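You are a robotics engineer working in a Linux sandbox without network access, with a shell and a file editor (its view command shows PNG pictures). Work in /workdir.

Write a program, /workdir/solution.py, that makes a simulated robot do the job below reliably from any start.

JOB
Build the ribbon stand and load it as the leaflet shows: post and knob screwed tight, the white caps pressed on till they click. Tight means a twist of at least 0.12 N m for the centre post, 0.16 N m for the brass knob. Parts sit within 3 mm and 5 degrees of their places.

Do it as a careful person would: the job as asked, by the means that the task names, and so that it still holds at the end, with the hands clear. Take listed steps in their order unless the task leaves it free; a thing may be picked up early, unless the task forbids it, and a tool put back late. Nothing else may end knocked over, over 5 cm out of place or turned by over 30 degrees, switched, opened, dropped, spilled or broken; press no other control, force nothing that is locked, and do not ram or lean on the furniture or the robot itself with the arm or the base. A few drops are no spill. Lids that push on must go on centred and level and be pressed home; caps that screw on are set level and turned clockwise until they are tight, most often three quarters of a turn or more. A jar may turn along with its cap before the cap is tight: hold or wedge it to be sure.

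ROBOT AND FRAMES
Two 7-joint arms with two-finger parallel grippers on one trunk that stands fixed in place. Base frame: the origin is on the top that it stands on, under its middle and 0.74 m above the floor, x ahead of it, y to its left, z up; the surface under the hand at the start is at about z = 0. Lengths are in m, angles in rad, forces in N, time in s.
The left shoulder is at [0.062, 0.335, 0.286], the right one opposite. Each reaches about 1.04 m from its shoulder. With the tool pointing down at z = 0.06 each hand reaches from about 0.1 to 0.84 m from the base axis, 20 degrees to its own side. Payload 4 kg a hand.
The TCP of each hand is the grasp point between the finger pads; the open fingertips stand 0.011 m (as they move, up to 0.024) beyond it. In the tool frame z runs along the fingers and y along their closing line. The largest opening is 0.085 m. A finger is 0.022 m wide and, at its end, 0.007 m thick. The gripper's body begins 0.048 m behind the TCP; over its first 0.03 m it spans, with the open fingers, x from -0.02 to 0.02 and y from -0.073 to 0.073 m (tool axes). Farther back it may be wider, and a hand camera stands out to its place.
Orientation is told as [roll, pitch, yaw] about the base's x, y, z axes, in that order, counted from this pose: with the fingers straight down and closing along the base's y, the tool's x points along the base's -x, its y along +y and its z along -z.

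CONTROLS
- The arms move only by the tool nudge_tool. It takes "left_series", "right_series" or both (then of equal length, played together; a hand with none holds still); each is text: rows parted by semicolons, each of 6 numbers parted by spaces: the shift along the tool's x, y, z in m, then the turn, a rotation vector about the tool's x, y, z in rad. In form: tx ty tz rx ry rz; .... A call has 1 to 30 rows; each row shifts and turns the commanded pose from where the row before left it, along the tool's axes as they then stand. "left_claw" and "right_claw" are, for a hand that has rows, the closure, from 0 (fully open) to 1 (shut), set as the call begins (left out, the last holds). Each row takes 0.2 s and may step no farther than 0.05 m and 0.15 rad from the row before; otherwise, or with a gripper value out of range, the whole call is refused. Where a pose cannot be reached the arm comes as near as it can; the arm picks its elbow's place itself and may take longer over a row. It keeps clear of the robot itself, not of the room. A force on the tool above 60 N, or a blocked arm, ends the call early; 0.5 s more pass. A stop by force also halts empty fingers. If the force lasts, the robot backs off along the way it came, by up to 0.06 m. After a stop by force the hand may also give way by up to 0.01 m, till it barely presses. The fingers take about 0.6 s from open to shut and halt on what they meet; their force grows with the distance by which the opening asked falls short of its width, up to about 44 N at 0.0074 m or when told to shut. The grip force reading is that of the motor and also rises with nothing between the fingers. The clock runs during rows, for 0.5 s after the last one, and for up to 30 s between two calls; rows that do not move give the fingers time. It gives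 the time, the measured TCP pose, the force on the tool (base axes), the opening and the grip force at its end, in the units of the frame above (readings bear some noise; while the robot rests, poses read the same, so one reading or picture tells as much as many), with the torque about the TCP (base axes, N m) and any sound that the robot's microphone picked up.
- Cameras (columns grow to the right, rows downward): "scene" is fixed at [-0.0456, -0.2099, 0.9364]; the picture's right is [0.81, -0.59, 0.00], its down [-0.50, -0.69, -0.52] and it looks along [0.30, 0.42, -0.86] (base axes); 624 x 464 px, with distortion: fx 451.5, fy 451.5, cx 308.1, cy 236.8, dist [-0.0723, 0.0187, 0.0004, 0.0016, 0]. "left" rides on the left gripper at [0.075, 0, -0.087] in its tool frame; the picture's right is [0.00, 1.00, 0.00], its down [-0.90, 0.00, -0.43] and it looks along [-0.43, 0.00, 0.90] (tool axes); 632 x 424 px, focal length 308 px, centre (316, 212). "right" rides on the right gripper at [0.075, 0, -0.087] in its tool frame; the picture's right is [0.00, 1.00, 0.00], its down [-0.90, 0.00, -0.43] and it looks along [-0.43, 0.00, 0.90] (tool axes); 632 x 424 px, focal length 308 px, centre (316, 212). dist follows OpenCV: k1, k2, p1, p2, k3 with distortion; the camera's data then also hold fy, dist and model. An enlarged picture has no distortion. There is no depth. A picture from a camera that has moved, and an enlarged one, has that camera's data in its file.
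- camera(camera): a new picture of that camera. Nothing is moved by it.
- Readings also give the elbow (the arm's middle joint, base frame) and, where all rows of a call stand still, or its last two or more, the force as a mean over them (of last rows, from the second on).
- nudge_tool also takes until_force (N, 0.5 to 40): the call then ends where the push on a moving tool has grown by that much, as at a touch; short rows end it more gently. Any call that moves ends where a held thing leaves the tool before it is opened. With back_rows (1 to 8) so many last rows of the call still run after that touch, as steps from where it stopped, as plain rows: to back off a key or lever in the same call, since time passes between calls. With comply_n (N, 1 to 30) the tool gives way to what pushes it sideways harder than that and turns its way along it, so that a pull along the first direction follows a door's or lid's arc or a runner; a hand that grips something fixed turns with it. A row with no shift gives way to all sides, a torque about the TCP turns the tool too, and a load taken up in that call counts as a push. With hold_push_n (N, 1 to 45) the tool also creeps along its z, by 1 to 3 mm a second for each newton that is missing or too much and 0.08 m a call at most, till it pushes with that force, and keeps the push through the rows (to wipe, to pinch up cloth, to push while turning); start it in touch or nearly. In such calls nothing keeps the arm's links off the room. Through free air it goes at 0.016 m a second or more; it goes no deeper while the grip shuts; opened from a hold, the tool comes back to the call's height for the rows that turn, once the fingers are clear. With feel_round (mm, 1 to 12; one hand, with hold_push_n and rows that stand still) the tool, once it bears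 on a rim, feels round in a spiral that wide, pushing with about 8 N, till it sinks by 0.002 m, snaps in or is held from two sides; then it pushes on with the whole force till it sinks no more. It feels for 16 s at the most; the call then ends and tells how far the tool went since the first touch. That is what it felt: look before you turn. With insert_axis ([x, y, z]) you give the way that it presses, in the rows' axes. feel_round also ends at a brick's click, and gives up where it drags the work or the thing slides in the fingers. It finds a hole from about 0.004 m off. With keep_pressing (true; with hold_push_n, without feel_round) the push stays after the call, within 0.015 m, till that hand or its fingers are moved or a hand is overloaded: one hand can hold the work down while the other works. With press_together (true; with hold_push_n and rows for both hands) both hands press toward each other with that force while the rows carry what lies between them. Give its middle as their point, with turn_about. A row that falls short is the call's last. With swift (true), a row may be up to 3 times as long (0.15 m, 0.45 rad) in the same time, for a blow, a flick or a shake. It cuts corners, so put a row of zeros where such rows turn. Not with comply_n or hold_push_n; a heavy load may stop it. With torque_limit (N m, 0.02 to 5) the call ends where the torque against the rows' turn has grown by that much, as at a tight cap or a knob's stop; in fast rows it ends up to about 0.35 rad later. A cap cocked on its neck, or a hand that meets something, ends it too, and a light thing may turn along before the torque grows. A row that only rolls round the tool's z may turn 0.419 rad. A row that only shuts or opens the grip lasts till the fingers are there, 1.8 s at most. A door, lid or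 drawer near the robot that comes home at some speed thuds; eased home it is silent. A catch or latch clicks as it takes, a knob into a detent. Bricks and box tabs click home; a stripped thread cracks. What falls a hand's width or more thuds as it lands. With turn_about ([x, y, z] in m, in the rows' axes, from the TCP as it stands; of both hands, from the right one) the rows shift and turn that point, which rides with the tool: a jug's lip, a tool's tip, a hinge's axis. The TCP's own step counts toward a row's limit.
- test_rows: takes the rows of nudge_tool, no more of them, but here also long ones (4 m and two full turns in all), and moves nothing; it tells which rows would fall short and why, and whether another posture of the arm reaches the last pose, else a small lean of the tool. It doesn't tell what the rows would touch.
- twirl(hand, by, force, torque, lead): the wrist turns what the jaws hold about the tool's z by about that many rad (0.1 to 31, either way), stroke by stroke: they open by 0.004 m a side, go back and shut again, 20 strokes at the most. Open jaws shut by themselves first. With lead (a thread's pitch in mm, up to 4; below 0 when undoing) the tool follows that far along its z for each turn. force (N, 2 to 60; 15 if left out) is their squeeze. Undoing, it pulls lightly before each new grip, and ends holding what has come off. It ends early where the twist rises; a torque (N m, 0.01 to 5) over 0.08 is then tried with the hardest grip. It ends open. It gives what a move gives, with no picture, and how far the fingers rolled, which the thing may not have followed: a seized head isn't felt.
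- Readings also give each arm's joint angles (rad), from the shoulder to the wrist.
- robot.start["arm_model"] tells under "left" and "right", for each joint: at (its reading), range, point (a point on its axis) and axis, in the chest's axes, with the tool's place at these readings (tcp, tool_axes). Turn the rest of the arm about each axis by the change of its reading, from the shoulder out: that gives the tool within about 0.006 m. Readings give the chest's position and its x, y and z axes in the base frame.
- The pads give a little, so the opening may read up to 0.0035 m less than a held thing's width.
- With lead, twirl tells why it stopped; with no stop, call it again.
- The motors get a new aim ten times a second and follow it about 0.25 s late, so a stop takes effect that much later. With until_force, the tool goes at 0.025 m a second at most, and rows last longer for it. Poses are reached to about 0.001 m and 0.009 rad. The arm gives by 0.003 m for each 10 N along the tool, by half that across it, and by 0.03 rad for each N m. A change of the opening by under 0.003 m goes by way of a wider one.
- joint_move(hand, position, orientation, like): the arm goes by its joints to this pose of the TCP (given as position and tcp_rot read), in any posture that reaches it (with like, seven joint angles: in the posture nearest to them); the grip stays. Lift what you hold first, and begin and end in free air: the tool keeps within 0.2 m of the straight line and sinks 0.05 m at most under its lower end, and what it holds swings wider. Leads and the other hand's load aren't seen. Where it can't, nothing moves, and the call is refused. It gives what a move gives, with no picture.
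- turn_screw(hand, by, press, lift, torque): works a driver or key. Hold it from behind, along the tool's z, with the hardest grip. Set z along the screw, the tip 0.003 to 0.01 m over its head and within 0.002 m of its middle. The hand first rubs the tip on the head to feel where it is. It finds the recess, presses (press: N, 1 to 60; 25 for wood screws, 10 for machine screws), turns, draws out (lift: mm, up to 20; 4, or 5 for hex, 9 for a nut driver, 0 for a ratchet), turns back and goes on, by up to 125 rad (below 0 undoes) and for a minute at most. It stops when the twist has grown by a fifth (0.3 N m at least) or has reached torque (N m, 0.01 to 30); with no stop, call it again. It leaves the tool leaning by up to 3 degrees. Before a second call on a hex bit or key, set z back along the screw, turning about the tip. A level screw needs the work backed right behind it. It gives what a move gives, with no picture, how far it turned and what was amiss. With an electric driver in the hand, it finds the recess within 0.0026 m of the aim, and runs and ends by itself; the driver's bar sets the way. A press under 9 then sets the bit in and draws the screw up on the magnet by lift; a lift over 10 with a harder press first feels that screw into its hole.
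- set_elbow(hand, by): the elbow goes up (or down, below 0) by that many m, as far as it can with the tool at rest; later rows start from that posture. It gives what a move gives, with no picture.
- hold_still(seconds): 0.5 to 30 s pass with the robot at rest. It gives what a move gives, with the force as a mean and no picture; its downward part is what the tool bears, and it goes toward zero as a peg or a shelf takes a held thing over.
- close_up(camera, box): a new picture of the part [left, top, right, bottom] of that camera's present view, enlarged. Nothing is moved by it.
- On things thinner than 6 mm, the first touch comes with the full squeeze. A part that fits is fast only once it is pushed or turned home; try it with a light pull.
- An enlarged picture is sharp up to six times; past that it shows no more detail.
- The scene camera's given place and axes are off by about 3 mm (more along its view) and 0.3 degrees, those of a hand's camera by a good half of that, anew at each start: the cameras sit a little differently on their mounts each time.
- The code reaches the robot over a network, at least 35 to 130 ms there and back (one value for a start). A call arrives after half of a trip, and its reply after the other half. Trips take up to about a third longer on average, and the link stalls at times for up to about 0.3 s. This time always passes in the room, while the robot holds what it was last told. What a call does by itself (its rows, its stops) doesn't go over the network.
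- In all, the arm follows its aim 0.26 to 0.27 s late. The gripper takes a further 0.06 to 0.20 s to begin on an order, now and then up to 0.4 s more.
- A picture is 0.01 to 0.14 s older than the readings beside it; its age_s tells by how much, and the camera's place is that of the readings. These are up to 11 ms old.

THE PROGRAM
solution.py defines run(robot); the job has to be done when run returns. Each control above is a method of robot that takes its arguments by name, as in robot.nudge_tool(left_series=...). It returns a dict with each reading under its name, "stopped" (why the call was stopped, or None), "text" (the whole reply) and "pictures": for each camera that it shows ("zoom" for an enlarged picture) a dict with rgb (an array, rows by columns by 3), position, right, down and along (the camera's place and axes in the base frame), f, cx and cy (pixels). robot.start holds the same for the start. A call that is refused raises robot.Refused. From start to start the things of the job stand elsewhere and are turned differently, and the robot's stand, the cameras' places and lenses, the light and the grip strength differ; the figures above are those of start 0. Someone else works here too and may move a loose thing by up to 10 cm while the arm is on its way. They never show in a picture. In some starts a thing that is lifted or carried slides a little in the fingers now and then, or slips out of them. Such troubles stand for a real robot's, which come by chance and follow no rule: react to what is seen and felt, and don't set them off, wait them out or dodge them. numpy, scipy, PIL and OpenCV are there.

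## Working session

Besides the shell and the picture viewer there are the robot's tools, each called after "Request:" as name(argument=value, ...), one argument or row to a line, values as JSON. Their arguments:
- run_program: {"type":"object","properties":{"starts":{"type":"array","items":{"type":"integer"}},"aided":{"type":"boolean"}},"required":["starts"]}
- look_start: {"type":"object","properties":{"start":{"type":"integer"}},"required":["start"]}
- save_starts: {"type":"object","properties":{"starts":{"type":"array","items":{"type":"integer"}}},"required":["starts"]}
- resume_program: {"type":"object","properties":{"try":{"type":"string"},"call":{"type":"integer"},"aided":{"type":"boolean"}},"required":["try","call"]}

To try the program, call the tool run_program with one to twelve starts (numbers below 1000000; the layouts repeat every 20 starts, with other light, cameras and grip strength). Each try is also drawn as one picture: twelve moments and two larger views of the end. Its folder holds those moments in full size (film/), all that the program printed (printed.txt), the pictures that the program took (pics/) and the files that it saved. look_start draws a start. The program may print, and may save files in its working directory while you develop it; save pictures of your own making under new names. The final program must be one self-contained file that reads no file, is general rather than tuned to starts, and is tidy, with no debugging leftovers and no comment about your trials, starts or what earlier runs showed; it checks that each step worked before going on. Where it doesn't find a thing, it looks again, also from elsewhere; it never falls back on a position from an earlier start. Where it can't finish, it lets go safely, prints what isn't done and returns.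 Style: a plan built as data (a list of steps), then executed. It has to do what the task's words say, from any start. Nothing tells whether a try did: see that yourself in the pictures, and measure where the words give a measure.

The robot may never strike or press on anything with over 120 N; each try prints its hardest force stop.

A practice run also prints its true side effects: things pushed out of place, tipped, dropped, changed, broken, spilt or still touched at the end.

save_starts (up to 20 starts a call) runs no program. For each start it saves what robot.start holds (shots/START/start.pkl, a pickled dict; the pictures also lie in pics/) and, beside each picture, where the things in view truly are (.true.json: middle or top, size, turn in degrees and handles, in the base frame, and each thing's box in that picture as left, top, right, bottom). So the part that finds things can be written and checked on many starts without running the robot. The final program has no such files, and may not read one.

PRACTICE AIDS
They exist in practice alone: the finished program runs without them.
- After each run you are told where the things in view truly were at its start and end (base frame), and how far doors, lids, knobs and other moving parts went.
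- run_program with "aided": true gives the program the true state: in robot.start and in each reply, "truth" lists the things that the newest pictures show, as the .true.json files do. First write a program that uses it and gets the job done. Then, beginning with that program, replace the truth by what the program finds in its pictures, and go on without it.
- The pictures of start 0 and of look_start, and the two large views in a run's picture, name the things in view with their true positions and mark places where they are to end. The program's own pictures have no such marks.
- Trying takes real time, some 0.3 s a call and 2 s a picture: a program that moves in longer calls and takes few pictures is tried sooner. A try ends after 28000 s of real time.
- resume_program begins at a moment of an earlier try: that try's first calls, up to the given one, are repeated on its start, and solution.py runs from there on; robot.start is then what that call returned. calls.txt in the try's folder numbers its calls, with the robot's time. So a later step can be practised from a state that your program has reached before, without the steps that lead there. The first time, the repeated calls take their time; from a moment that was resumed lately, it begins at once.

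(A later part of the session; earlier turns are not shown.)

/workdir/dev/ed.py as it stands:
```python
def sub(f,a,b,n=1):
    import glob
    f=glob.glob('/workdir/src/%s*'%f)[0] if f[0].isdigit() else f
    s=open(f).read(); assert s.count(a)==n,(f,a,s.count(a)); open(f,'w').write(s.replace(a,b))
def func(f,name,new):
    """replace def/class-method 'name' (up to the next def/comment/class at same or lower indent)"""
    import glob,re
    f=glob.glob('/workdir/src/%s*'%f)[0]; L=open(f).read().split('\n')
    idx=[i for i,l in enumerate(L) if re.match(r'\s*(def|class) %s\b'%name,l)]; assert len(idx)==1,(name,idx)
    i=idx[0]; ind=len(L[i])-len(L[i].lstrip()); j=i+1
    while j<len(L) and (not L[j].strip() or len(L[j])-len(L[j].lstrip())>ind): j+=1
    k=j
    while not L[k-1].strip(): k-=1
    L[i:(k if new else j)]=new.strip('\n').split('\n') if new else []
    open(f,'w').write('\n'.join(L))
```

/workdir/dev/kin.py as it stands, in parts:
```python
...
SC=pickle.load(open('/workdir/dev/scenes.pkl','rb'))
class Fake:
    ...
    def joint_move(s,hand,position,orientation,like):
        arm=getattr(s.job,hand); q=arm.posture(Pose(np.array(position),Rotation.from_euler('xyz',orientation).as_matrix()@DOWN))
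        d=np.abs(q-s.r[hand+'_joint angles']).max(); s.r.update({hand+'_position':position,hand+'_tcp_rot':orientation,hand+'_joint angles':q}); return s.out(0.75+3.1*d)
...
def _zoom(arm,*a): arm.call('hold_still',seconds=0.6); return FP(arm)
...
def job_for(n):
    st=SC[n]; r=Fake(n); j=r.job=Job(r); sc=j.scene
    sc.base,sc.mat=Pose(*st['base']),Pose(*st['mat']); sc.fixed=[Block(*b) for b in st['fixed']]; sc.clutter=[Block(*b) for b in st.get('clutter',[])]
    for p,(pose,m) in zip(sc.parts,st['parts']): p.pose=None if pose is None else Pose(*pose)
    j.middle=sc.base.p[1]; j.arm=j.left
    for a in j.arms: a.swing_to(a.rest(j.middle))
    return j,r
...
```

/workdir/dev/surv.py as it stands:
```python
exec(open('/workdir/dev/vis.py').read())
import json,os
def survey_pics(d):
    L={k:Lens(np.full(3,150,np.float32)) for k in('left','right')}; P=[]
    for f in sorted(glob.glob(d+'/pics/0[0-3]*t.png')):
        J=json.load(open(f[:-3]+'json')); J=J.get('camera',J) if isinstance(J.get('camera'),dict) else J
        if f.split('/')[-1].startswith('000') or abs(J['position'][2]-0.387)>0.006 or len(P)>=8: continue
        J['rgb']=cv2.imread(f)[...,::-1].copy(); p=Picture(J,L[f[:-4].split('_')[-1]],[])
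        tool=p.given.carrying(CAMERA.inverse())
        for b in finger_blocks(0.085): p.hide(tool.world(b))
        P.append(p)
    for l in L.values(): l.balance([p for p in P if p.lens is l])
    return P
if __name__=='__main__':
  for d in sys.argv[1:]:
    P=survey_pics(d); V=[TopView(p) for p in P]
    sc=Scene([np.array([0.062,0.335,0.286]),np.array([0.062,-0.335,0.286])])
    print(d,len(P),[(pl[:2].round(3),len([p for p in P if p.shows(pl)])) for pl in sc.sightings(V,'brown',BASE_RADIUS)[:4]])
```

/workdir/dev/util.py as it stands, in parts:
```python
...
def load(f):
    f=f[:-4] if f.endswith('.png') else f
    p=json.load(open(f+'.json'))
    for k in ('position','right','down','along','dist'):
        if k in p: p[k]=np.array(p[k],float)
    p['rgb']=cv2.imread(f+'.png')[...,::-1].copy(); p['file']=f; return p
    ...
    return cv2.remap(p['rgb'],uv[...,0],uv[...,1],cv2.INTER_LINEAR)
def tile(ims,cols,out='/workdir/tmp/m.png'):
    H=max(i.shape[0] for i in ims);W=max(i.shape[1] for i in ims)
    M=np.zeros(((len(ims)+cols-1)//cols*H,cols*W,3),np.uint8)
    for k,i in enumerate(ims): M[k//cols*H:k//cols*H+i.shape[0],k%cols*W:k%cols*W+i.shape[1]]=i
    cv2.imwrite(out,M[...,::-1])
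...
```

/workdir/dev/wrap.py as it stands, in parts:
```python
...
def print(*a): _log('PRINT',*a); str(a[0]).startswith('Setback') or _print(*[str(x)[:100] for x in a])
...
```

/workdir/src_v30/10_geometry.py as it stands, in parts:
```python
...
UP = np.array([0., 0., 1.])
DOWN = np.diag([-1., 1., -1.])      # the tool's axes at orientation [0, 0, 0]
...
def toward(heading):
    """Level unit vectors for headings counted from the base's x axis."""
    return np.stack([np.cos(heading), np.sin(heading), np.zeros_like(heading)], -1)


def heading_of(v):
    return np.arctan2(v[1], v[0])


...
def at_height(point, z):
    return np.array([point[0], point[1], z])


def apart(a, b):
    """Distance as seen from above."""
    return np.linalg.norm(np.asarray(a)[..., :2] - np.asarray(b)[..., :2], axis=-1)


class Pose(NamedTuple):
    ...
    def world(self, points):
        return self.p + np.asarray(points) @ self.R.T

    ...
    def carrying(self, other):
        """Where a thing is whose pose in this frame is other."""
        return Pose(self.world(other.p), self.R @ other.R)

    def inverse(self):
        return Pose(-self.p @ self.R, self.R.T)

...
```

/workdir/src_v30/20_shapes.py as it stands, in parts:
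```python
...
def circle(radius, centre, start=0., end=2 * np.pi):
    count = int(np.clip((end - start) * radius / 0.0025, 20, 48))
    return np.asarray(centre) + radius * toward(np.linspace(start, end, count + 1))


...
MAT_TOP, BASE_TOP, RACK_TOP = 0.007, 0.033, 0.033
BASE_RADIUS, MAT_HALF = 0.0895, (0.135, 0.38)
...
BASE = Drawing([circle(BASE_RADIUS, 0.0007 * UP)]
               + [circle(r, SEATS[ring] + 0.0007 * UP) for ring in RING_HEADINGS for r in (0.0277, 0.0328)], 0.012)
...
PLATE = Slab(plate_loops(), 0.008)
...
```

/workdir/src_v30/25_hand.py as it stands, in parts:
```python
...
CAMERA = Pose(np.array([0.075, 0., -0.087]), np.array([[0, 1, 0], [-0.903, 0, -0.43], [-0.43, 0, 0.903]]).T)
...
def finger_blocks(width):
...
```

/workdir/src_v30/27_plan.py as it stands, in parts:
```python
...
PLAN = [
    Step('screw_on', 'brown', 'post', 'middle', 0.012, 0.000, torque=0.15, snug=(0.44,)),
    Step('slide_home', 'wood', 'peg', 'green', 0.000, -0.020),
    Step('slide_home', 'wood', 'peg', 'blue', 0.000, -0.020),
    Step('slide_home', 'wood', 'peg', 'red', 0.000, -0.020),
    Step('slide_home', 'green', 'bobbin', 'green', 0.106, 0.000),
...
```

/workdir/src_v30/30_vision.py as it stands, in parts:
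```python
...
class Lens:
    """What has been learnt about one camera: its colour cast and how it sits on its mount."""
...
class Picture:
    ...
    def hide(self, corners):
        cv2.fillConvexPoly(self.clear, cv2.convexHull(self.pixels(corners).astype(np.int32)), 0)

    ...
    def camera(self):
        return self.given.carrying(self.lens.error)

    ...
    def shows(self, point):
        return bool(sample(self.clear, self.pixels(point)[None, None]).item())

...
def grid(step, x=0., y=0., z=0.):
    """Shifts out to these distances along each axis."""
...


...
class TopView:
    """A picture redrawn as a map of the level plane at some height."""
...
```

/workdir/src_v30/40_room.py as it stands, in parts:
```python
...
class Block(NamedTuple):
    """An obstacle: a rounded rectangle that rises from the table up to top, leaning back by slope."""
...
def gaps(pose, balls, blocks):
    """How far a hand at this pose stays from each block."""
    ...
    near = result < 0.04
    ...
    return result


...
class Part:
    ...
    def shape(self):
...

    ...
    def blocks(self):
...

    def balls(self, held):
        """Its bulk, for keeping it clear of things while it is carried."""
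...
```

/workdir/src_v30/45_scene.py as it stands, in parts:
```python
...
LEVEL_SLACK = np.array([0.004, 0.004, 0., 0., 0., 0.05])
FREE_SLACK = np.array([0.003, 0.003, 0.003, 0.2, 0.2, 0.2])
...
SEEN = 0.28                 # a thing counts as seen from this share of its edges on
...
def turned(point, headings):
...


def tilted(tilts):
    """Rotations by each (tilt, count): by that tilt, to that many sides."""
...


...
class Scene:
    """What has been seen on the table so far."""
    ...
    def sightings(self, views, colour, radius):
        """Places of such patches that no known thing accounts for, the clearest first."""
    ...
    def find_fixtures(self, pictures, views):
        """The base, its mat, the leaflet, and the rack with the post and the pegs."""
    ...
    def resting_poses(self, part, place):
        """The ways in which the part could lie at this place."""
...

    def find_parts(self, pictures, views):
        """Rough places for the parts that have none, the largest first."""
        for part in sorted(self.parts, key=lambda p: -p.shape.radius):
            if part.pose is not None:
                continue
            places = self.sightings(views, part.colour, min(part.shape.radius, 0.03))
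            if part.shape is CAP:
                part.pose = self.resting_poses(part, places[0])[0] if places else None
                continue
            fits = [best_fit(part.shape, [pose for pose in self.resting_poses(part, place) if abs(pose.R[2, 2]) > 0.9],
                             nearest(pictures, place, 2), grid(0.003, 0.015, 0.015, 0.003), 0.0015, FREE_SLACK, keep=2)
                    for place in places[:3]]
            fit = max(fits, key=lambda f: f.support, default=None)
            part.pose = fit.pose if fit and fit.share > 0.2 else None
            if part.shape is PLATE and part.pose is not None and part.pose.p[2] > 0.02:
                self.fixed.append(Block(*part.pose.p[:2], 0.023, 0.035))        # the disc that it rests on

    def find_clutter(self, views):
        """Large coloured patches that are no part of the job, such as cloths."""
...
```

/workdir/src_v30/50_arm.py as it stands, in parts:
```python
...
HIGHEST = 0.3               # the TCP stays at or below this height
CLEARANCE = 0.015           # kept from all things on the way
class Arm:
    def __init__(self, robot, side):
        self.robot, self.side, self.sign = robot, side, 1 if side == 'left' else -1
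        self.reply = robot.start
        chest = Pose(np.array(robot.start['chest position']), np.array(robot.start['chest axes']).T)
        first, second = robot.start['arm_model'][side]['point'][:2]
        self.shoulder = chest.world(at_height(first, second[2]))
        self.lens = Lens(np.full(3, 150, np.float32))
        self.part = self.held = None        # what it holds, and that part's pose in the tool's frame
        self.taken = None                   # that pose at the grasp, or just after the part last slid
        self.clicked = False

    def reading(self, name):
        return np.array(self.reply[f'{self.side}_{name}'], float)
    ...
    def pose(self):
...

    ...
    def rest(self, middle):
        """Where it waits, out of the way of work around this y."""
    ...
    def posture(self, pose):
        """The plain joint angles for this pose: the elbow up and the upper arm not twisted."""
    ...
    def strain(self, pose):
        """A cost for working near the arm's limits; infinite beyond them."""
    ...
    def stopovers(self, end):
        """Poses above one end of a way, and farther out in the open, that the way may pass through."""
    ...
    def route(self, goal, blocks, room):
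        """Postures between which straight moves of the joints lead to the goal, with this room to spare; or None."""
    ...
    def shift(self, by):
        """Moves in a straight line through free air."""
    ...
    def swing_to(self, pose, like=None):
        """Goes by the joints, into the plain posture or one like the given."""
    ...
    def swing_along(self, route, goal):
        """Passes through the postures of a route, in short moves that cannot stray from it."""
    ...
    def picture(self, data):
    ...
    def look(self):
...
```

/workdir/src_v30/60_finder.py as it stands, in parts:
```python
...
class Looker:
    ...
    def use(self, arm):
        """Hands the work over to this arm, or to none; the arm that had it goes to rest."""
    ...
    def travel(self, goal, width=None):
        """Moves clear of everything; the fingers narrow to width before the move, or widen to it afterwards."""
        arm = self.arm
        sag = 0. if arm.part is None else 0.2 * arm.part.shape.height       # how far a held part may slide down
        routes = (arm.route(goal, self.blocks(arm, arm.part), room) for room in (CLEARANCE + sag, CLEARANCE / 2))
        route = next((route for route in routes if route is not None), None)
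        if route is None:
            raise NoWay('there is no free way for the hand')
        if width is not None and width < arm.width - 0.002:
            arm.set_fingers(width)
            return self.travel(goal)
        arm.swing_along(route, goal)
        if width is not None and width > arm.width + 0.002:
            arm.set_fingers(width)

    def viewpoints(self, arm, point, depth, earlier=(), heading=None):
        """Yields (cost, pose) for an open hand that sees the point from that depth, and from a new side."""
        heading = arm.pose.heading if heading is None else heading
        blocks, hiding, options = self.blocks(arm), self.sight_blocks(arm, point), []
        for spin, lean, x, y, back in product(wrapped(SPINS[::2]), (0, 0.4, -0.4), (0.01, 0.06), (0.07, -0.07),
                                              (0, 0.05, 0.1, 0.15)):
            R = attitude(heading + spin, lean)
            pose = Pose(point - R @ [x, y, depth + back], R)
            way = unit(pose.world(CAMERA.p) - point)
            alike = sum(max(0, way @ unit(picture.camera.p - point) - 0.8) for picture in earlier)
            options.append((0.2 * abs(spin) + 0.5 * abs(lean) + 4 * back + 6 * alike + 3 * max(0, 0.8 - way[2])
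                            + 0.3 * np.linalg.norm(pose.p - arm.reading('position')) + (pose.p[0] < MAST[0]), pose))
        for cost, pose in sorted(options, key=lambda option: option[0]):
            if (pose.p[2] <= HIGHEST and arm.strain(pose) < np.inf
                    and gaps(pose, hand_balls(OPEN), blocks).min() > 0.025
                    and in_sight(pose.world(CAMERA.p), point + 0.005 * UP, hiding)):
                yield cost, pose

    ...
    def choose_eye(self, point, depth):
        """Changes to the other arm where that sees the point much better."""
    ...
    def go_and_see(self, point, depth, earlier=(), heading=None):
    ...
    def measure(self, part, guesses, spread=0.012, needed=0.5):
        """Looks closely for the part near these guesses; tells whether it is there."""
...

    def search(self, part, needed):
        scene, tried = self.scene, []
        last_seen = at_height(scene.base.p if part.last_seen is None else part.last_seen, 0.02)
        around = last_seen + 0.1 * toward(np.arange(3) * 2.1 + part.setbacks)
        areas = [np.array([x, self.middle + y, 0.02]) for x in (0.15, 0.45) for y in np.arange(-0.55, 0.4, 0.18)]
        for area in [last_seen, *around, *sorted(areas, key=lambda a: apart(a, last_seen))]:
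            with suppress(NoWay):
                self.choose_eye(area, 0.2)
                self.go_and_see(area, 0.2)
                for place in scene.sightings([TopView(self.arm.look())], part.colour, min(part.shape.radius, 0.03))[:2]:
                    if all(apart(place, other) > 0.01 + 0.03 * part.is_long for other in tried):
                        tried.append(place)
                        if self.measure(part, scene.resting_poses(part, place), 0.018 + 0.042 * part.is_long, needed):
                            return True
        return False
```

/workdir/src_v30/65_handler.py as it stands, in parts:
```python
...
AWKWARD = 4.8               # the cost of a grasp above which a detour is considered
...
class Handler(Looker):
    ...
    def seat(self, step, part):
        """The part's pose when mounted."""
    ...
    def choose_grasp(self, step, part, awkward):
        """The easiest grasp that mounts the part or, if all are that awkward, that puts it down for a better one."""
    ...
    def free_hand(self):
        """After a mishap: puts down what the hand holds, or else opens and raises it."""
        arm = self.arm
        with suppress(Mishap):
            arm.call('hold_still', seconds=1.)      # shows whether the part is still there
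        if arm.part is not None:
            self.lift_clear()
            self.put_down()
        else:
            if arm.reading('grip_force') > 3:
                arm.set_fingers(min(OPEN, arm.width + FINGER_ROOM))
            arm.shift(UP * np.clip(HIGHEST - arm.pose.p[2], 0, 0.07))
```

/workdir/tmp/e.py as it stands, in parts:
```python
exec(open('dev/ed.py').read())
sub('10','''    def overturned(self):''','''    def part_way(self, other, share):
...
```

```bash
cd /workdir && cat > tmp/p909.py <<'E'
exec(open('/workdir/dev/surv.py').read().split("if __name__")[0])
D='runs/041_start909'
if not os.path.exists('tmp/sc909.pkl'):
    P=survey_pics(D); V=[TopView(p) for p in P]
    sc=Scene([np.array([0.062,0.335,0.286]),np.array([0.062,-0.335,0.286])]); sc.find_fixtures(P,V); sc.find_parts(P,V); sc.find_clutter(V)
    pickle.dump(dict(base=tuple(sc.base),mat=tuple(sc.mat),table=tuple(sc.table),fixed=[tuple(b) for b in sc.fixed],clutter=[tuple(b) for b in sc.clutter],parts=[(None if p.pose is None else tuple(p.pose),p.mounted) for p in sc.parts],grey={'left':P[-1].lens.grey,'right':P[0].lens.grey}),open('tmp/sc909.pkl','wb'))
_bf,_rf=best_fit,refined
FUZZ=1
exec(open('/workdir/dev/kin.py').read().split('\n',1)[1])
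best_fit,refined=_bf,_rf
ST=SC[9]=pickle.load(open('tmp/sc909.pkl','rb'))
j,r=job_for(9); sc=j.scene; sc.table=Block(*ST['table'])
for p,s in list(zip(sc.parts,PLAN))[:13]: p.pose=j.seat(s,p); p.mounted=True
part=sc.parts[13]; r.step=step=PLAN[13]; part.pose=None
def pic(k,side='left'):
    f=glob.glob(D+'/pics/%d_*.png'%k)[0]; J=json.load(open(f[:-3]+'json')); J=J.get('camera',J) if isinstance(J.get('camera'),dict) else J
    J['rgb']=cv2.imread(f)[...,::-1].copy(); p=Picture(J,Lens(ST['grey'][side]),[])
    p.tool=p.given.carrying(CAMERA.inverse())
    for b in finger_blocks(0.085): p.hide(p.tool.world(b))
    return p
E
cat > tmp/t1.py <<'E'
exec(open('tmp/p909.py').read())
print(j.right.shoulder, [np.round(b,3) for b in sc.fixed])
T=pic(975,'right').tool; a=j.right; j.arm=a
r.joint_move('right',T.p,Rotation.from_matrix(T.R@DOWN).as_euler('xyz'),None)
print(a.pose.p,a.pose.heading,a.posture(a.pose),a.strain(a.pose))
B=j.blocks(a); g=gaps(a.pose,a.balls(),B); print(np.sort(g)[:3],B[g.argsort()[:3]])
print([(p.p.round(2),a.posture(p).round(1)) for p in a.stopovers(a.pose)])
print('rest',a.rest(j.middle).p,a.route(a.rest(j.middle),B,CLEARANCE))
for c,p in islice(j.viewpoints(a,sc.base.p,0.2),5): print(c,p.p,a.posture(p).round(1),a.route(p,B,CLEARANCE))
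for k in (666,681,691,700,703,706,723,735,738,754,763,780,800,822):
    p=pic(k); v=TopView(p); print(k,p.shows(np.array([0.34,0.45,0.02])))
    for rad in (0.03,0.02,0.014): print('    ',rad,[tuple(x[:2].round(2).tolist()) for x in sc.sightings([v],'brown',rad)])
E
time python tmp/t1.py
```

```text
[ 0.06   -0.3301  0.2858] [array([0., 0., 0., 9., 0., 0., 0., 0.]), array([0.82, 0.  , 2.  , 0.  , 0.  , 0.1 , 2.  , 0.  ]), array([0.005, 0.   , 0.11 , 0.06 , 0.   , 0.   , 0.   , 0.   ]), array([-0.02,  0.  ,  2.  ,  0.05,  0.  ,  0.  ,  0.  ,  0.  ]), array([0.062, 0.335, 2.   , 0.058, 0.   , 0.   , 0.   , 0.   ]), array([ 0.062, -0.335,  2.   ,  0.058,  0.   ,  0.   ,  0.   ,  0.   ]), array([ 0.   , -0.698,  2.   ,  0.   ,  0.   ,  2.   ,  0.1  ,  0.   ]), array([ 0.333,  0.152,  0.007,  0.002, -0.001,  0.135,  0.38 ,  0.   ]), array([0.628, 0.079, 0.275, 0.   , 0.015, 0.1  , 0.216, 0.577]), array([ 0.422,  0.395,  0.033,  0.002, -0.003,  0.025,  0.102,  0.   ]), array([0.277, 0.432, 0.023, 0.035, 0.   , 0.   , 0.   , 0.   ])]
[ 0.3571 -0.4488  0.28  ] -2.220446049250313e-16 [-0.38    0.0665  0.      1.8829 -0.      1.1922  0.38  ] 3.6459948072072744e-05
[0.0753 0.08   0.08  ] [[ 0.     -0.6977  2.      0.      0.      2.      0.1     0.    ]
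 [ 0.36   -0.45    0.05    0.022   0.      0.      0.      0.    ]
 [ 0.33   -0.45    0.05    0.022   0.      0.      0.      0.    ]]
[(array([ 0.36, -0.45,  0.3 ]), array([-0.4,  0. ,  0. ,  1.8, -0. ,  1.3,  0.4])), (array([ 0.36, -0.45,  0.14]), array([-0.4,  0.3,  0. ,  2.2, -0. ,  0.7,  0.4])), (array([ 0.36, -0.45,  0.22]), array([-0.4,  0.1,  0. ,  2. , -0. ,  1. ,  0.4])), (array([ 0.36, -0.45,  0.3 ]), array([-0.4,  0. ,  0. ,  1.8, -0. ,  1.3,  0.4])), (array([ 0.37, -0.45,  0.14]), array([-0.4,  0.3,  0. ,  2.1, -0. ,  0.7,  0.4])), (array([ 0.37, -0.45,  0.22]), array([-0.4,  0.2,  0. ,  2. , -0. ,  1. ,  0.4])), (array([ 0.37, -0.45,  0.3 ]), array([-0.4,  0.1,  0. ,  1.8, -0. ,  1.3,  0.4])), (array([ 0.3 , -0.45,  0.14]), array([-0.5,  0.2,  0. ,  2.3, -0. ,  0.7,  0.5])), (array([ 0.3 , -0.45,  0.22]), array([-0.5,  0. ,  0. ,  2.1, -0. ,  1. ,  0.5])), (array([ 0.3 , -0.45,  0.3 ]), array([-0.5, -0.1,  0. ,  2. , -0. ,  1.3,  0.5]))]
rest [ 0.3571 -0.4488  0.28  ] [[-0.38    0.0665  0.      1.8829 -0.      1.1922  0.38  ]
 [-0.38    0.0665  0.      1.8829 -0.      1.1922  0.38  ]]
0.1603513282289712 [0.3063 0.0812 0.233 ] [ 1.   0.5  0.   1.5 -0.   1.2 -1. ] [[-0.38    0.0665  0.      1.8829 -0.      1.1922  0.38  ]
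 [ 1.0312  0.465   0.      1.4956 -0.      1.181  -1.0312]]
0.16246606264754038 [0.2563 0.0812 0.233 ] [ 1.1  0.4  0.   1.6 -0.   1.1 -1.1] [[-0.38    0.0665  0.      1.8829 -0.      1.1922  0.38  ]
 [ 1.1255  0.4133  0.      1.5793 -0.      1.149  -1.1255]]
0.20207065216105788 [0.3063 0.2212 0.233 ] [ 1.2  0.8  0.   0.9 -0.   1.4 -1.2] [[-0.38    0.0665  0.      1.8829 -0.      1.1922  0.38  ]
 [ 1.1506  0.7697  0.      0.9464 -0.      1.4256 -1.1506]]
0.2037528441818531 [0.2563 0.2212 0.233 ] [ 1.2  0.7  0.   1.  -0.   1.4 -1.2] [[-0.38    0.0665  0.      1.8829 -0.      1.1922  0.38  ]
 [ 1.2287  0.7177  0.      1.0461 -0.      1.3778 -1.2287]]
0.2591593475457183 [0.2993 0.0606 0.233 ] [ 1.   0.4  0.   1.6 -0.   1.2 -0.5] [[-0.38    0.0665  0.      1.8829 -0.      1.1922  0.38  ]
 [ 1.0211  0.4185  0.      1.5709 -0.      1.1521 -0.4975]]
666 True
     0.03 [(0.35, 0.2), (0.27, 0.43), (0.24, 0.16)]
     0.02 [(0.33, 0.22), (0.33, 0.17), (0.24, 0.17), (0.38, 0.19), (0.26, 0.43), (0.33, 0.47)]
     0.014 [(0.24, 0.17), (0.33, 0.16), (0.31, 0.23), (0.39, 0.18), (0.34, 0.1), (0.26, 0.44), (0.33, 0.47), (0.28, 0.41), (0.29, 0.45), (0.34, 0.42)]
681 True
     0.03 [(0.42, 0.32), (0.27, 0.43), (0.34, 0.44), (0.41, 0.45)]
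     0.02 [(0.42, 0.32), (0.39, 0.45), (0.33, 0.41), (0.31, 0.64), (0.04, 0.64), (0.32, 0.48), (0.34, 0.45), (0.27, 0.44), (0.43, 0.48), (0.43, 0.38), (0.14, 0.64)]
     0.014 [(0.33, 0.4), (0.31, 0.49), (0.38, 0.45), (0.03, 0.64), (0.33, 0.64), (0.41, 0.31), (0.27, 0.45), (0.27, 0.41), (0.44, 0.49), (0.06, 0.64), (0.41, 0.49), (0.44, 0.38), (0.13, 0.64), (0.44, 0.44)]
691 False
     0.03 [(0.27, 0.43), (0.34, 0.21), (0.24, 0.14)]
     0.02 [(0.34, 0.22), (0.24, 0.15), (0.34, 0.18), (0.26, 0.43)]
     0.014 [(0.24, 0.11), (0.24, 0.17), (0.34, 0.16), (0.31, 0.23), (0.34, 0.22), (0.26, 0.41), (0.26, 0.44), (0.29, 0.45), (0.3, 0.49)]
700 True
     0.03 [(0.35, 0.2), (0.27, 0.43), (0.41, 0.31), (0.35, 0.45), (0.23, 0.1)]
     0.02 [(0.33, 0.22), (0.38, 0.46), (0.37, 0.2), (0.24, 0.11), (0.41, 0.31), (0.26, 0.43), (0.33, 0.18), (0.31, 0.11), (0.32, 0.06), (0.32, 0.48), (0.34, 0.43)]
     0.014 [(0.24, 0.11), (0.38, 0.46), (0.32, 0.06), (0.41, 0.3), (0.32, 0.23), (0.38, 0.19), (0.34, 0.43), (0.33, 0.17), (0.33, 0.47), (0.32, 0.11), (0.29, 0.15), (0.26, 0.44), (0.4, 0.36), (0.29, 0.41)]
703 True
     0.03 [(0.34, 0.2), (0.42, 0.32), (0.27, 0.42), (0.42, 0.46), (0.42, 0.39), (0.32, 0.42)]
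     0.02 [(0.33, 0.22), (0.42, 0.31), (0.33, 0.18), (0.38, 0.18), (0.26, 0.42), (0.42, 0.48), (0.32, 0.48), (0.33, 0.41), (0.42, 0.39), (0.42, 0.44), (0.48, 0.62), (0.24, 0.62), (0.4, 0.62), (0.34, 0.62), (0.29, 0.62)]
     0.014 [(0.33, 0.17), (0.39, 0.17), (0.33, 0.23), (0.33, 0.47), (0.33, 0.41), (0.37, 0.45), (0.41, 0.48), (0.25, 0.42), (0.41, 0.3), (0.29, 0.41), (0.23, 0.62), (0.43, 0.48), (0.48, 0.62), (0.37, 0.21), (0.4, 0.39), (0.4, 0.43), (0.41, 0.62), (0.36, 0.62), (0.34, 0.62), (0.28, 0.62), (0.44, 0.62), (0.43, 0.39), (0.43, 0.44), (0.29, 0.45), (0.55, 0.2)]
706 False
     0.03 [(0.0, 0.63), (0.26, 0.42), (-0.06, 0.5), (0.24, 0.19), (-0.06, 0.37), (-0.07, 0.43), (0.21, 0.62), (0.14, 0.62)]
     0.02 [(0.0, 0.63), (0.24, 0.18), (-0.06, 0.51), (0.26, 0.42), (0.3, 0.23), (0.22, 0.62), (0.17, 0.62), (0.11, 0.62)]
     0.014 [(0.24, 0.18), (0.3, 0.23), (-0.02, 0.62), (-0.06, 0.51), (0.23, 0.62), (0.03, 0.62), (0.26, 0.44), (0.16, 0.62), (0.19, 0.62), (0.12, 0.62), (0.26, 0.41), (0.0, 0.65), (-0.06, 0.48), (-0.06, 0.44)]
723 True
     0.03 [(0.34, 0.2), (0.25, 0.12), (0.42, 0.31), (0.27, 0.42), (0.42, 0.47), (0.42, 0.38), (0.34, 0.45), (0.32, 0.07)]
     0.02 [(0.42, 0.31), (0.24, 0.12), (0.26, 0.42), (0.37, 0.2), (0.33, 0.21), (0.34, 0.45), (0.33, 0.41), (0.42, 0.48), (0.42, 0.4), (0.31, 0.06), (0.37, 0.46), (0.39, 0.1)]
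     0.014 [(0.33, 0.47), (0.33, 0.42), (0.31, 0.06), (0.23, 0.12), (0.38, 0.19), (0.25, 0.43), (0.37, 0.46), (0.33, 0.17), (0.43, 0.3), (0.29, 0.42), (0.29, 0.15), (0.39, 0.1), (0.41, 0.49), (0.31, 0.22), (0.34, 0.22), (0.43, 0.49), (0.41, 0.32), (0.4, 0.36), (0.4, 0.4), (0.43, 0.4), (0.44, 0.37), (0.43, 0.45)]
735 True
     0.03 [(0.41, 0.31), (0.26, 0.43), (0.41, 0.47), (0.34, 0.45), (0.42, 0.37), (-0.05, 0.27)]
     0.02 [(0.41, 0.31), (-0.06, 0.27), (0.26, 0.43), (0.39, 0.46), (0.34, 0.45), (0.43, 0.48), (0.43, 0.4), (0.4, 0.37)]
     0.014 [(-0.06, 0.28), (0.33, 0.42), (0.33, 0.46), (0.38, 0.46), (0.4, 0.3), (0.25, 0.44), (0.25, 0.41), (0.3, 0.48), (0.44, 0.49), (0.42, 0.32), (0.4, 0.48), (0.44, 0.4), (0.44, 0.36), (0.44, 0.45), (0.4, 0.36)]
738 True
     0.03 [(0.34, 0.09), (0.42, 0.31), (0.34, 0.22), (0.42, 0.39), (0.32, 0.43), (0.55, 0.11), (0.27, 0.39)]
     0.02 [(0.42, 0.31), (0.34, 0.22), (0.33, 0.08), (0.37, 0.1), (0.28, 0.4), (0.41, 0.4), (0.33, 0.4), (0.55, 0.11), (0.23, 0.14)]
     0.014 [(0.35, 0.22), (0.33, 0.41), (0.32, 0.07), (0.38, 0.1), (0.28, 0.4), (0.43, 0.3), (0.54, 0.11), (0.33, 0.2), (0.4, 0.32), (0.4, 0.37), (0.34, 0.12), (0.23, 0.14), (0.4, 0.4), (0.43, 0.37), (0.31, 0.23), (0.43, 0.4), (0.54, 0.22)]
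754 False
     0.03 [(0.25, 0.15), (0.27, 0.42), (0.41, 0.31), (0.37, 0.2), (-0.07, 0.18), (0.41, 0.37)]
     0.02 [(0.37, 0.2), (0.41, 0.31), (0.24, 0.16), (-0.06, 0.23), (-0.07, 0.17), (0.33, 0.13), (0.26, 0.42), (0.28, 0.15), (0.4, 0.37)]
     0.014 [(-0.06, 0.25), (0.38, 0.2), (0.24, 0.11), (0.24, 0.18), (-0.06, 0.14), (0.36, 0.22), (0.33, 0.13), (0.29, 0.15), (0.33, 0.18), (0.4, 0.32), (0.42, 0.3), (0.25, 0.43), (0.29, 0.43), (0.28, 0.41), (0.4, 0.39), (0.42, 0.36)]
763 False
     0.03 [(0.35, 0.1), (0.56, -0.05), (0.55, 0.1)]
     0.02 [(0.36, 0.1), (0.33, 0.08), (0.57, -0.05), (0.55, 0.1), (0.3, 0.16), (0.24, 0.12)]
     0.014 [(0.38, 0.11), (0.54, -0.06), (0.32, 0.08), (0.54, 0.11), (0.34, 0.12), (0.29, 0.16), (0.24, 0.12), (0.54, 0.08)]
780 False
     0.03 [(-0.05, 0.21)]
     0.02 [(-0.07, 0.1), (-0.05, 0.21)]
     0.014 [(-0.05, 0.21), (-0.06, -0.11), (-0.06, 0.1)]
800 True
     0.03 [(0.27, 0.43), (0.41, 0.32), (0.41, 0.47), (0.37, 0.2)]
     0.02 [(0.41, 0.31), (0.37, 0.2), (0.26, 0.43), (0.38, 0.46), (0.32, 0.47), (0.43, 0.48), (0.43, 0.4), (0.43, 0.45)]
     0.014 [(0.38, 0.19), (0.36, 0.22), (0.38, 0.46), (0.33, 0.47), (0.33, 0.43), (0.25, 0.44), (0.4, 0.3), (0.44, 0.49), (0.4, 0.49), (0.44, 0.4), (0.55, 0.21), (0.44, 0.45), (0.4, 0.37)]
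822 True
     0.03 [(0.34, 0.21), (0.34, 0.65), (0.24, 0.15), (0.41, 0.33), (0.41, 0.46), (0.26, 0.43), (0.34, 0.45), (0.26, 0.63)]
     0.02 [(0.24, 0.15), (0.34, 0.19), (0.26, 0.63), (0.34, 0.64), (0.4, 0.46), (0.41, 0.32), (0.32, 0.41), (0.34, 0.45), (0.26, 0.44), (0.43, 0.48), (0.44, 0.39)]
     0.014 [(0.25, 0.63), (0.24, 0.19), (0.31, 0.23), (0.34, 0.18), (0.32, 0.47), (0.32, 0.4), (0.35, 0.63), (0.37, 0.46), (0.34, 0.23), (0.26, 0.45), (0.4, 0.31), (0.26, 0.41), (0.44, 0.49), (0.44, 0.36), (0.44, 0.4), (0.4, 0.37)]
real	0m24.292s
user	0m20.136s
sys	0m2.036s
```

```bash
cd /workdir && cat > tmp/t1.py <<'E'
exec(open('tmp/p909.py').read())
for k in (968,972,975):
  T=pic(k,'right').tool; a=j.right; j.arm=a
  a.swing_to(T)
  print(k,a.pose.p,a.pose.heading,a.posture(a.pose),a.strain(a.pose))
B=j.blocks(a); g=gaps(a.pose,a.balls(),B); print(np.sort(g)[:3],B[g.argsort()[:3]])
print('rest',a.route(a.rest(j.middle),B,CLEARANCE))
for c,p in islice(j.viewpoints(a,sc.base.p,0.2),2): print(c,p.p,a.posture(p).round(1),a.route(p,B,CLEARANCE))
a.shift(UP*(0.3-a.pose.p[2]));print(a.posture(a.pose),a.strain(a.pose))
for c,p in islice(j.viewpoints(a,sc.base.p,0.2),2): print(c,p.p,a.posture(p).round(1),a.route(p,B,CLEARANCE))
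E
cat > tmp/t2.py <<'E'
exec(open('tmp/p909.py').read())
TI=tilted([(0.,1),(0.3,6)])
for k in (666,681,700,703,723,735,822):
    p=pic(k); v=TopView(p); pl=sc.sightings([v],'brown',0.03)[:8]
    for name,tl in (('level',TI[:1]),('tilt',TI)):
        t=time.time()
        F=[best_fit(PLATE,[Pose(g.p,R@g.R) for g in turned(at_height(x,0.02),np.arange(0,2.1,0.1)) for R in tl],[p],grid(0.005,0.025,0.025),0.0025,FREE_SLACK) for x in pl]
        F.sort(key=lambda f:-f.support)
        print(k,name,'%.1fs'%(time.time()-t),[(f.pose.p.round(3),f.pose.R[:,2].round(2),round(f.share,2),round(f.support,2)) for f in F[:2]])
E
python tmp/t1.py & python tmp/t2.py | sed 's/array//g;s/np.float64//g'; wait
```

```text
968 [ 0.1396 -0.4688  0.2202] -0.0004597744344516652 [-1.0482 -0.2602  0.      2.3752  0.0007  1.0287  1.0473] 0.0021037918606591744
972 [-0.0044 -0.4139  0.1864] 4.191821506176675 [-2.1503  0.0409  0.      2.3742  0.0284  1.1271  0.0409] 4.90287409872124e-09
975 [-0.0044 -0.4139  0.1864] 4.1918051213224174 [-2.1503  0.0409  0.      2.3742  0.0284  1.1271  0.0409] 4.88116494734823e-09
[0.027  0.0272 0.0797] [[ 0.062  -0.335   2.      0.058   0.      0.      0.      0.    ]
 [ 0.     -0.6977  2.      0.      0.      2.      0.1     0.    ]
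 [ 0.24   -0.42    0.05    0.022   0.      0.      0.      0.    ]]
rest None
0.2932073360062614 [0.3601 0.0957 0.233 ] [ 1.   0.6  0.   1.3 -0.   1.2  2.7] None
0.29338862127714993 [0.2463 0.161  0.233 ] [ 1.2  0.6  0.   1.3 -0.   1.3 -2.8] None
[-2.1503 -0.1573  0.      2.1078  0.0257  1.5916  0.0536] 1.44394111472384e-08
0.29375944573178775 [0.3601 0.0957 0.233 ] [ 1.   0.6  0.   1.3 -0.   1.2  2.7] None
0.29394037593428224 [0.2463 0.161  0.233 ] [ 1.2  0.6  0.   1.3 -0.   1.3 -2.8] None
666 level 0.4s [(([0.241, 0.186, 0.02 ]), ([0.07, 0.11, 0.99]), (0.19), (-0.05)), (([0.34 , 0.181, 0.019]), ([-0.08, -0.01,  1.  ]), (0.14), (-0.09))]
666 tilt 1.3s [(([0.241, 0.186, 0.019]), ([0.06, 0.23, 0.97]), (0.22), (-0.03)), (([0.356, 0.225, 0.02 ]), ([ 0.04, -0.25,  0.97]), (0.14), (-0.07))]
681 level 0.5s [(([0.343, 0.448, 0.022]), ([-0.27, -0.05,  0.96]), (0.61), (0.27)), (([0.4  , 0.298, 0.022]), ([-0.06,  0.06,  1.  ]), (0.12), (-0.09))]
681 tilt 1.9s [(([0.343, 0.448, 0.022]), ([-0.27, -0.05,  0.96]), (0.61), (0.27)), (([0.4  , 0.306, 0.022]), ([-0.15,  0.51,  0.85]), (0.14), (-0.08))]
700 level 0.6s [(([0.342, 0.447, 0.021]), ([-0.27, -0.04,  0.96]), (0.68), (0.29)), (([0.41 , 0.292, 0.022]), ([-0.05, -0.05,  1.  ]), (0.24), (-0.0))]
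700 tilt 2.6s [(([0.344, 0.446, 0.02 ]), ([-0.33, -0.16,  0.93]), (0.42), (0.12)), (([0.41 , 0.292, 0.022]), ([-0.05, -0.05,  1.  ]), (0.24), (-0.0))]
703 level 0.6s [(([0.343, 0.447, 0.023]), ([-0.16, -0.1 ,  0.98]), (0.4), (0.11)), (([0.325, 0.2  , 0.018]), ([-0.11,  0.08,  0.99]), (0.18), (-0.04))]
703 tilt 3.3s [(([0.341, 0.447, 0.02 ]), ([-0.27, -0.05,  0.96]), (0.63), (0.28)), (([0.335, 0.176, 0.022]), ([-0.32, -0.15,  0.94]), (0.24), (-0.01))]
723 level 1.1s [(([0.341, 0.446, 0.02 ]), ([-0.26, -0.04,  0.96]), (0.65), (0.27)), (([0.226, 0.121, 0.02 ]), ([0.14, 0.01, 0.99]), (0.22), (-0.02))]
723 tilt 4.0s [(([0.341, 0.446, 0.02 ]), ([-0.27, -0.04,  0.96]), (0.66), (0.27)), (([0.338, 0.175, 0.022]), ([-0.36, -0.19,  0.91]), (0.25), (-0.0))]
735 level 0.7s [(([0.339, 0.448, 0.019]), ([-0.26, -0.06,  0.96]), (0.53), (0.22)), (([-0.068,  0.299,  0.02 ]), ([-0.07,  0.03,  1.  ]), (0.11), (-0.07))]
735 tilt 3.0s [(([0.339, 0.447, 0.019]), ([-0.26, -0.05,  0.96]), (0.54), (0.23)), (([0.44 , 0.348, 0.019]), ([0.26, 0.15, 0.95]), (0.18), (-0.05))]
822 level 0.7s [(([0.339, 0.451, 0.021]), ([-0.28, -0.03,  0.96]), (0.69), (0.31)), (([0.237, 0.63 , 0.019]), ([-0.04, -0.09,  1.  ]), (0.26), (0.0))]
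822 tilt 3.5s [(([0.34 , 0.451, 0.021]), ([-0.28, -0.03,  0.96]), (0.69), (0.31)), (([0.348, 0.235, 0.02 ]), ([-0.03, -0.3 ,  0.95]), (0.26), (0.0))]
```

```bash
cd /workdir && python - <<'E'
exec(open('dev/ed.py').read())
func('60','search','''
    def search(self, part, needed):
        scene, tried = self.scene, []
        last_seen = at_height(scene.base.p if part.last_seen is None else part.last_seen, 0.02)
        around = last_seen + 0.1 * toward(np.arange(3) * 2.1 + part.setbacks)
        areas = [np.array([x, self.middle + y, 0.02]) for x in (0.15, 0.45) for y in np.arange(-0.55, 0.4, 0.18)]
        for area in [last_seen, *around, *sorted(areas, key=lambda a: apart(a, last_seen))]:
            with suppress(NoWay):
                self.choose_eye(area, 0.2)
                self.go_and_see(area, 0.2)
                untried = (guesses for guesses in scene.leads(part, self.arm.look())
                           if all(apart(guesses[0].p, place) > 0.01 + 0.03 * part.is_long for place in tried))
                for guesses in islice(untried, 2):
                    tried.append(guesses[0].p)
                    if self.measure(part, guesses, 0.018 + 0.042 * part.is_long, needed):
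                        return True
        return False
''')
sub('45','''    def find_parts(self''','''    def leads(self, part, picture):
        """For each place in the picture where the part may be, the likeliest first, the poses that it may have."""
        places = self.sightings([TopView(picture)], part.colour, min(part.shape.radius, 0.03))
        if part.shape is not PLATE:
            return [self.resting_poses(part, place) for place in places]
        # The base and the rack have the plate's colour, so its outline has to tell; it may also lie on the stand.
        eye = picture.camera.p
        points = [place + (eye - place) * rise / eye[2] for place in places[:8] for rise in (-0.005, 0.02)]
        points += [at_height(self.base.p, z) for z in (0.125, 0.145)]
        fits = [best_fit(PLATE, [Pose(point, R @ pose.R) for pose in turned(point, np.arange(0, 2.1, 0.1))
                                 for R in tilted([(0., 1), (0.35, 6)])],
                         [picture], grid(0.005, 0.025, 0.025), 0.0025, FREE_SLACK, keep=8) for point in points]
        return [[fit.pose, *self.resting_poses(part, fit.pose.p)]
                for fit in sorted(fits, key=lambda fit: -fit.support) if fit.share > SEEN]

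    def find_parts(self''')
sub('50','''        self.clicked = False

    def reading''','''        self.trail = []                     # the poses from which it has set out so far
        self.clicked = False

    def reading''')
sub('60','''        arm.swing_along(route, goal)
''','''        arm.trail.append(arm.pose)
        arm.swing_along(route, goal)
''')
sub('60','''    def viewpoints(self''','''    def back_out(self):
        """Goes back the way that the hand came, for as long as it has no free way to its rest."""
        arm = self.arm
        for pose in arm.trail[:-12:-1]:
            if arm.route(arm.rest(self.middle), self.blocks(arm), CLEARANCE / 2) is not None:
                break
            with suppress(NoWay):
                self.travel(pose)

    def viewpoints(self''')
sub('65','''            arm.shift(UP * np.clip(HIGHEST - arm.pose.p[2], 0, 0.07))
''','''            arm.shift(UP * np.clip(HIGHEST - arm.pose.p[2], 0, 0.07))
            self.back_out()
''')
E
cat > tmp/t1.py <<'E'
exec(open('tmp/p909.py').read())
a=j.arm=j.right
for k in (968,972,975): j.travel(pic(k,'right').tool)
print(a.pose.p); t=time.time(); j.free_hand(); print(a.pose.p,time.time()-t); j.go_and_see(sc.base.p,0.2); print(a.pose.p); j.use(j.left)
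for k in (666,681,691,700,706):
    t=time.time(); L=sc.leads(part,pic(k)); print(k,'%.1fs'%(time.time()-t),[(g[0].p.round(3),g[0].R[:,2].round(2)) for g in L])
    if k==700: part.pose=L[0][0]
g=j.choose_grasp(step,part,AWKWARD); print(g.cost,g.arm.side,g.pose.p,g.pose.heading,g.pose.R[:,2],g.held,g.put_down)
E
cat > tmp/t2.py <<'E'
exec(open('/workdir/dev/surv.py').read().split("if __name__")[0])
D='runs/041_start908'
base=Pose(np.array([0.315,0.15,BASE_TOP]),np.eye(3))
for f in sorted(glob.glob(D+'/pics/*_zoom.png')):
    J=json.load(open(f[:-3]+'json')); J['rgb']=cv2.imread(f)[...,::-1].copy(); p=Picture(J,Lens(np.full(3,130,np.float32)),[])
    tool=p.given.carrying(CAMERA.inverse())
    if sum(p.shows(x) for x in circle(BASE_RADIUS,base.p))>30 and apart(tool.p,base.p)<0.09:
        F=best_fit(BASE,turned(base.p,(0,-0.035)),[p],grid(0.001,0.005,0.005),0.0007,LEVEL_SLACK)
        print(f[-12:-9],((F.pose.p-base.p)*1000).round(1)[:2],round(np.degrees(heading_of(F.pose.R[:,0])),1),round(F.support,2),end=' | ')
E
python tmp/t1.py > tmp/o1 2>&1 & python tmp/t2.py; wait; echo; cat tmp/o1; cat runs/041_start908/printed.txt; grep -n twirl runs/041_start908/calls.txt
```

```text
128 [-0.8 -2.4] 0.2 0.66 | 138 [-3.9  0.8] -1.6 0.63 | 204 [-4.5  5.1] -1.8 0.34 | 206 [-4.5  5.1] -1.8 0.36 | 242 [-5.3  4.4] -1.8 0.66 | 277 [-5.5  2.8] -1.8 0.29 | 279 [-5.5  2.9] -1.8 0.3 | 312 [-5.1  5. ] -1.7 0.35 | 385 [-2.1  1.3] -1.7 0.3 | 430 [-4.6  0.9] -1.7 0.13 | 471 [-4.7  1.1] -1.7 0.45 | 512 [-2.8  1.3] -1.6 0.16 | 558 [-5.9  2. ] -1.7 0.05 | 597 [-5.   5.1] -1.8 0.13 | 599 [-5.1  4.9] -1.7 -0.05 | 632 [-4.8  5.2] -1.8 0.36 | 670 [-3.8  1. ] -1.7 0.06 | 674 [-4.  1.] -1.5 0.01 | 734 [-4.1  5.1] -1.8 0.08 | 736 [-4.   5.1] -1.8 -0.02 | 746 [-4.1  5.2] -1.7 0.17 | 781 [-4.   2.2] -1.9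 0.05 | 841 [-4.9  1.3] -1.8 0.05 | 914 [-4.8  1.1] -1.8 0.06 | 
[-0.0044 -0.4139  0.1864]
[ 0.1396 -0.4688  0.2202] 0.3368031978607178
[0.2563 0.0812 0.233 ]
666 4.9s []
681 5.6s [(array([0.343, 0.447, 0.021]), array([-0.27, -0.05,  0.96])), (array([0.342, 0.456, 0.038]), array([-0.3 , -0.1 ,  0.95]))]
691 4.8s [(array([0.302, 0.133, 0.127]), array([0.01, 0.42, 0.91])), (array([0.297, 0.149, 0.146]), array([-0.02,  0.44,  0.9 ]))]
700 7.0s [(array([0.342, 0.447, 0.02 ]), array([-0.27, -0.04,  0.96])), (array([0.346, 0.438, 0.039]), array([-0.1 ,  0.01,  0.99]))]
706 10.2s []
3.6019602045500383 left [0.3659 0.4514 0.0506] 0.17160083856797548 [ 0.  0. -1.] Pose(p=array([-0.0241,  0.    ,  0.0305]), R=array([[ 0.9621,  0.    , -0.2728],
       [-0.    , -1.    , -0.    ],
       [-0.2728,  0.    , -0.9621]])) 0.0
Setback: the blue tape is no longer where it was seen.
The ribbon stand is built and loaded.
130:130 348.4 s twirl
131:131 399.4 s twirl
748:748 1467.2 s twirl
749:749 1527.2 s twirl
750:750 1590.8 s twirl
```

```bash
cd /workdir && sed -n 100,142p runs/041_start908/calls.txt | tr '\n' ';'; ls runs/041_start908/pics/1[0-7]*.png | xargs -n1 basename | tr '\n' ' '; cat > tmp/sheet.py <<'E'
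import cv2,numpy as np,sys,glob
d=sys.argv[1]; ims=[]
for k in sys.argv[2:]:
  for f in sorted(glob.glob('%s/pics/%s_*.png'%(d,k))):
    im=cv2.imread(f); s=min(380/im.shape[1],280/im.shape[0]); im=cv2.resize(im,None,fx=s,fy=s,interpolation=cv2.INTER_AREA)
    M=np.zeros((260,380,3),np.uint8); im=im[:260,:380]; M[:im.shape[0],:im.shape[1]]=im; cv2.putText(M,f.split('/')[-1][:-4],(3,14),0,0.5,(255,0,255),1); ims.append(M)
while len(ims)%4: ims.append(0*ims[0])
cv2.imwrite('tmp/m.png',np.vstack([np.hstack(ims[i:i+4]) for i in range(0,len(ims),4)]))
E
python tmp/sheet.py runs/041_start908 '1[2-5]?'
```

```text
100 243.1 s joint_move;101 244.4 s hold_still;102 244.5 s close_up;103 245.8 s hold_still;104 246.0 s close_up;105 248.0 s joint_move;106 248.9 s joint_move;107 249.8 s joint_move;108 250.9 s nudge_tool;109 252.0 s nudge_tool;110 252.9 s nudge_tool;111 254.1 s hold_still;112 254.3 s close_up;113 255.6 s hold_still;114 255.8 s close_up;115 257.8 s joint_move;116 260.5 s nudge_tool;117 261.6 s nudge_tool;118 263.1 s nudge_tool;119 264.5 s joint_move;120 265.8 s nudge_tool;121 267.0 s hold_still;122 267.2 s close_up;123 269.0 s joint_move;124 270.3 s hold_still;125 270.4 s close_up;126 272.1 s nudge_tool;127 278.0 s joint_move;128 283.4 s nudge_tool;129 284.3 s joint_move;130 348.4 s twirl;131 399.4 s twirl;132 400.6 s nudge_tool;133 408.1 s nudge_tool;134 409.4 s nudge_tool;135 411.0 s nudge_tool;136 412.6 s joint_move;137 414.2 s joint_move;138 415.8 s joint_move;139 417.3 s joint_move;140 419.0 s joint_move;141 420.5 s joint_move;142 421.9 s nudge_tool;102_zoom.png 106_zoom.png 111_zoom.png 114_zoom.png 119_zoom.png 128_zoom.png 130_zoom.png 138_zoom.png 140_zoom.png 149_zoom.png 152_zoom.png 175_zoom.png 178_zoom.png 
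```

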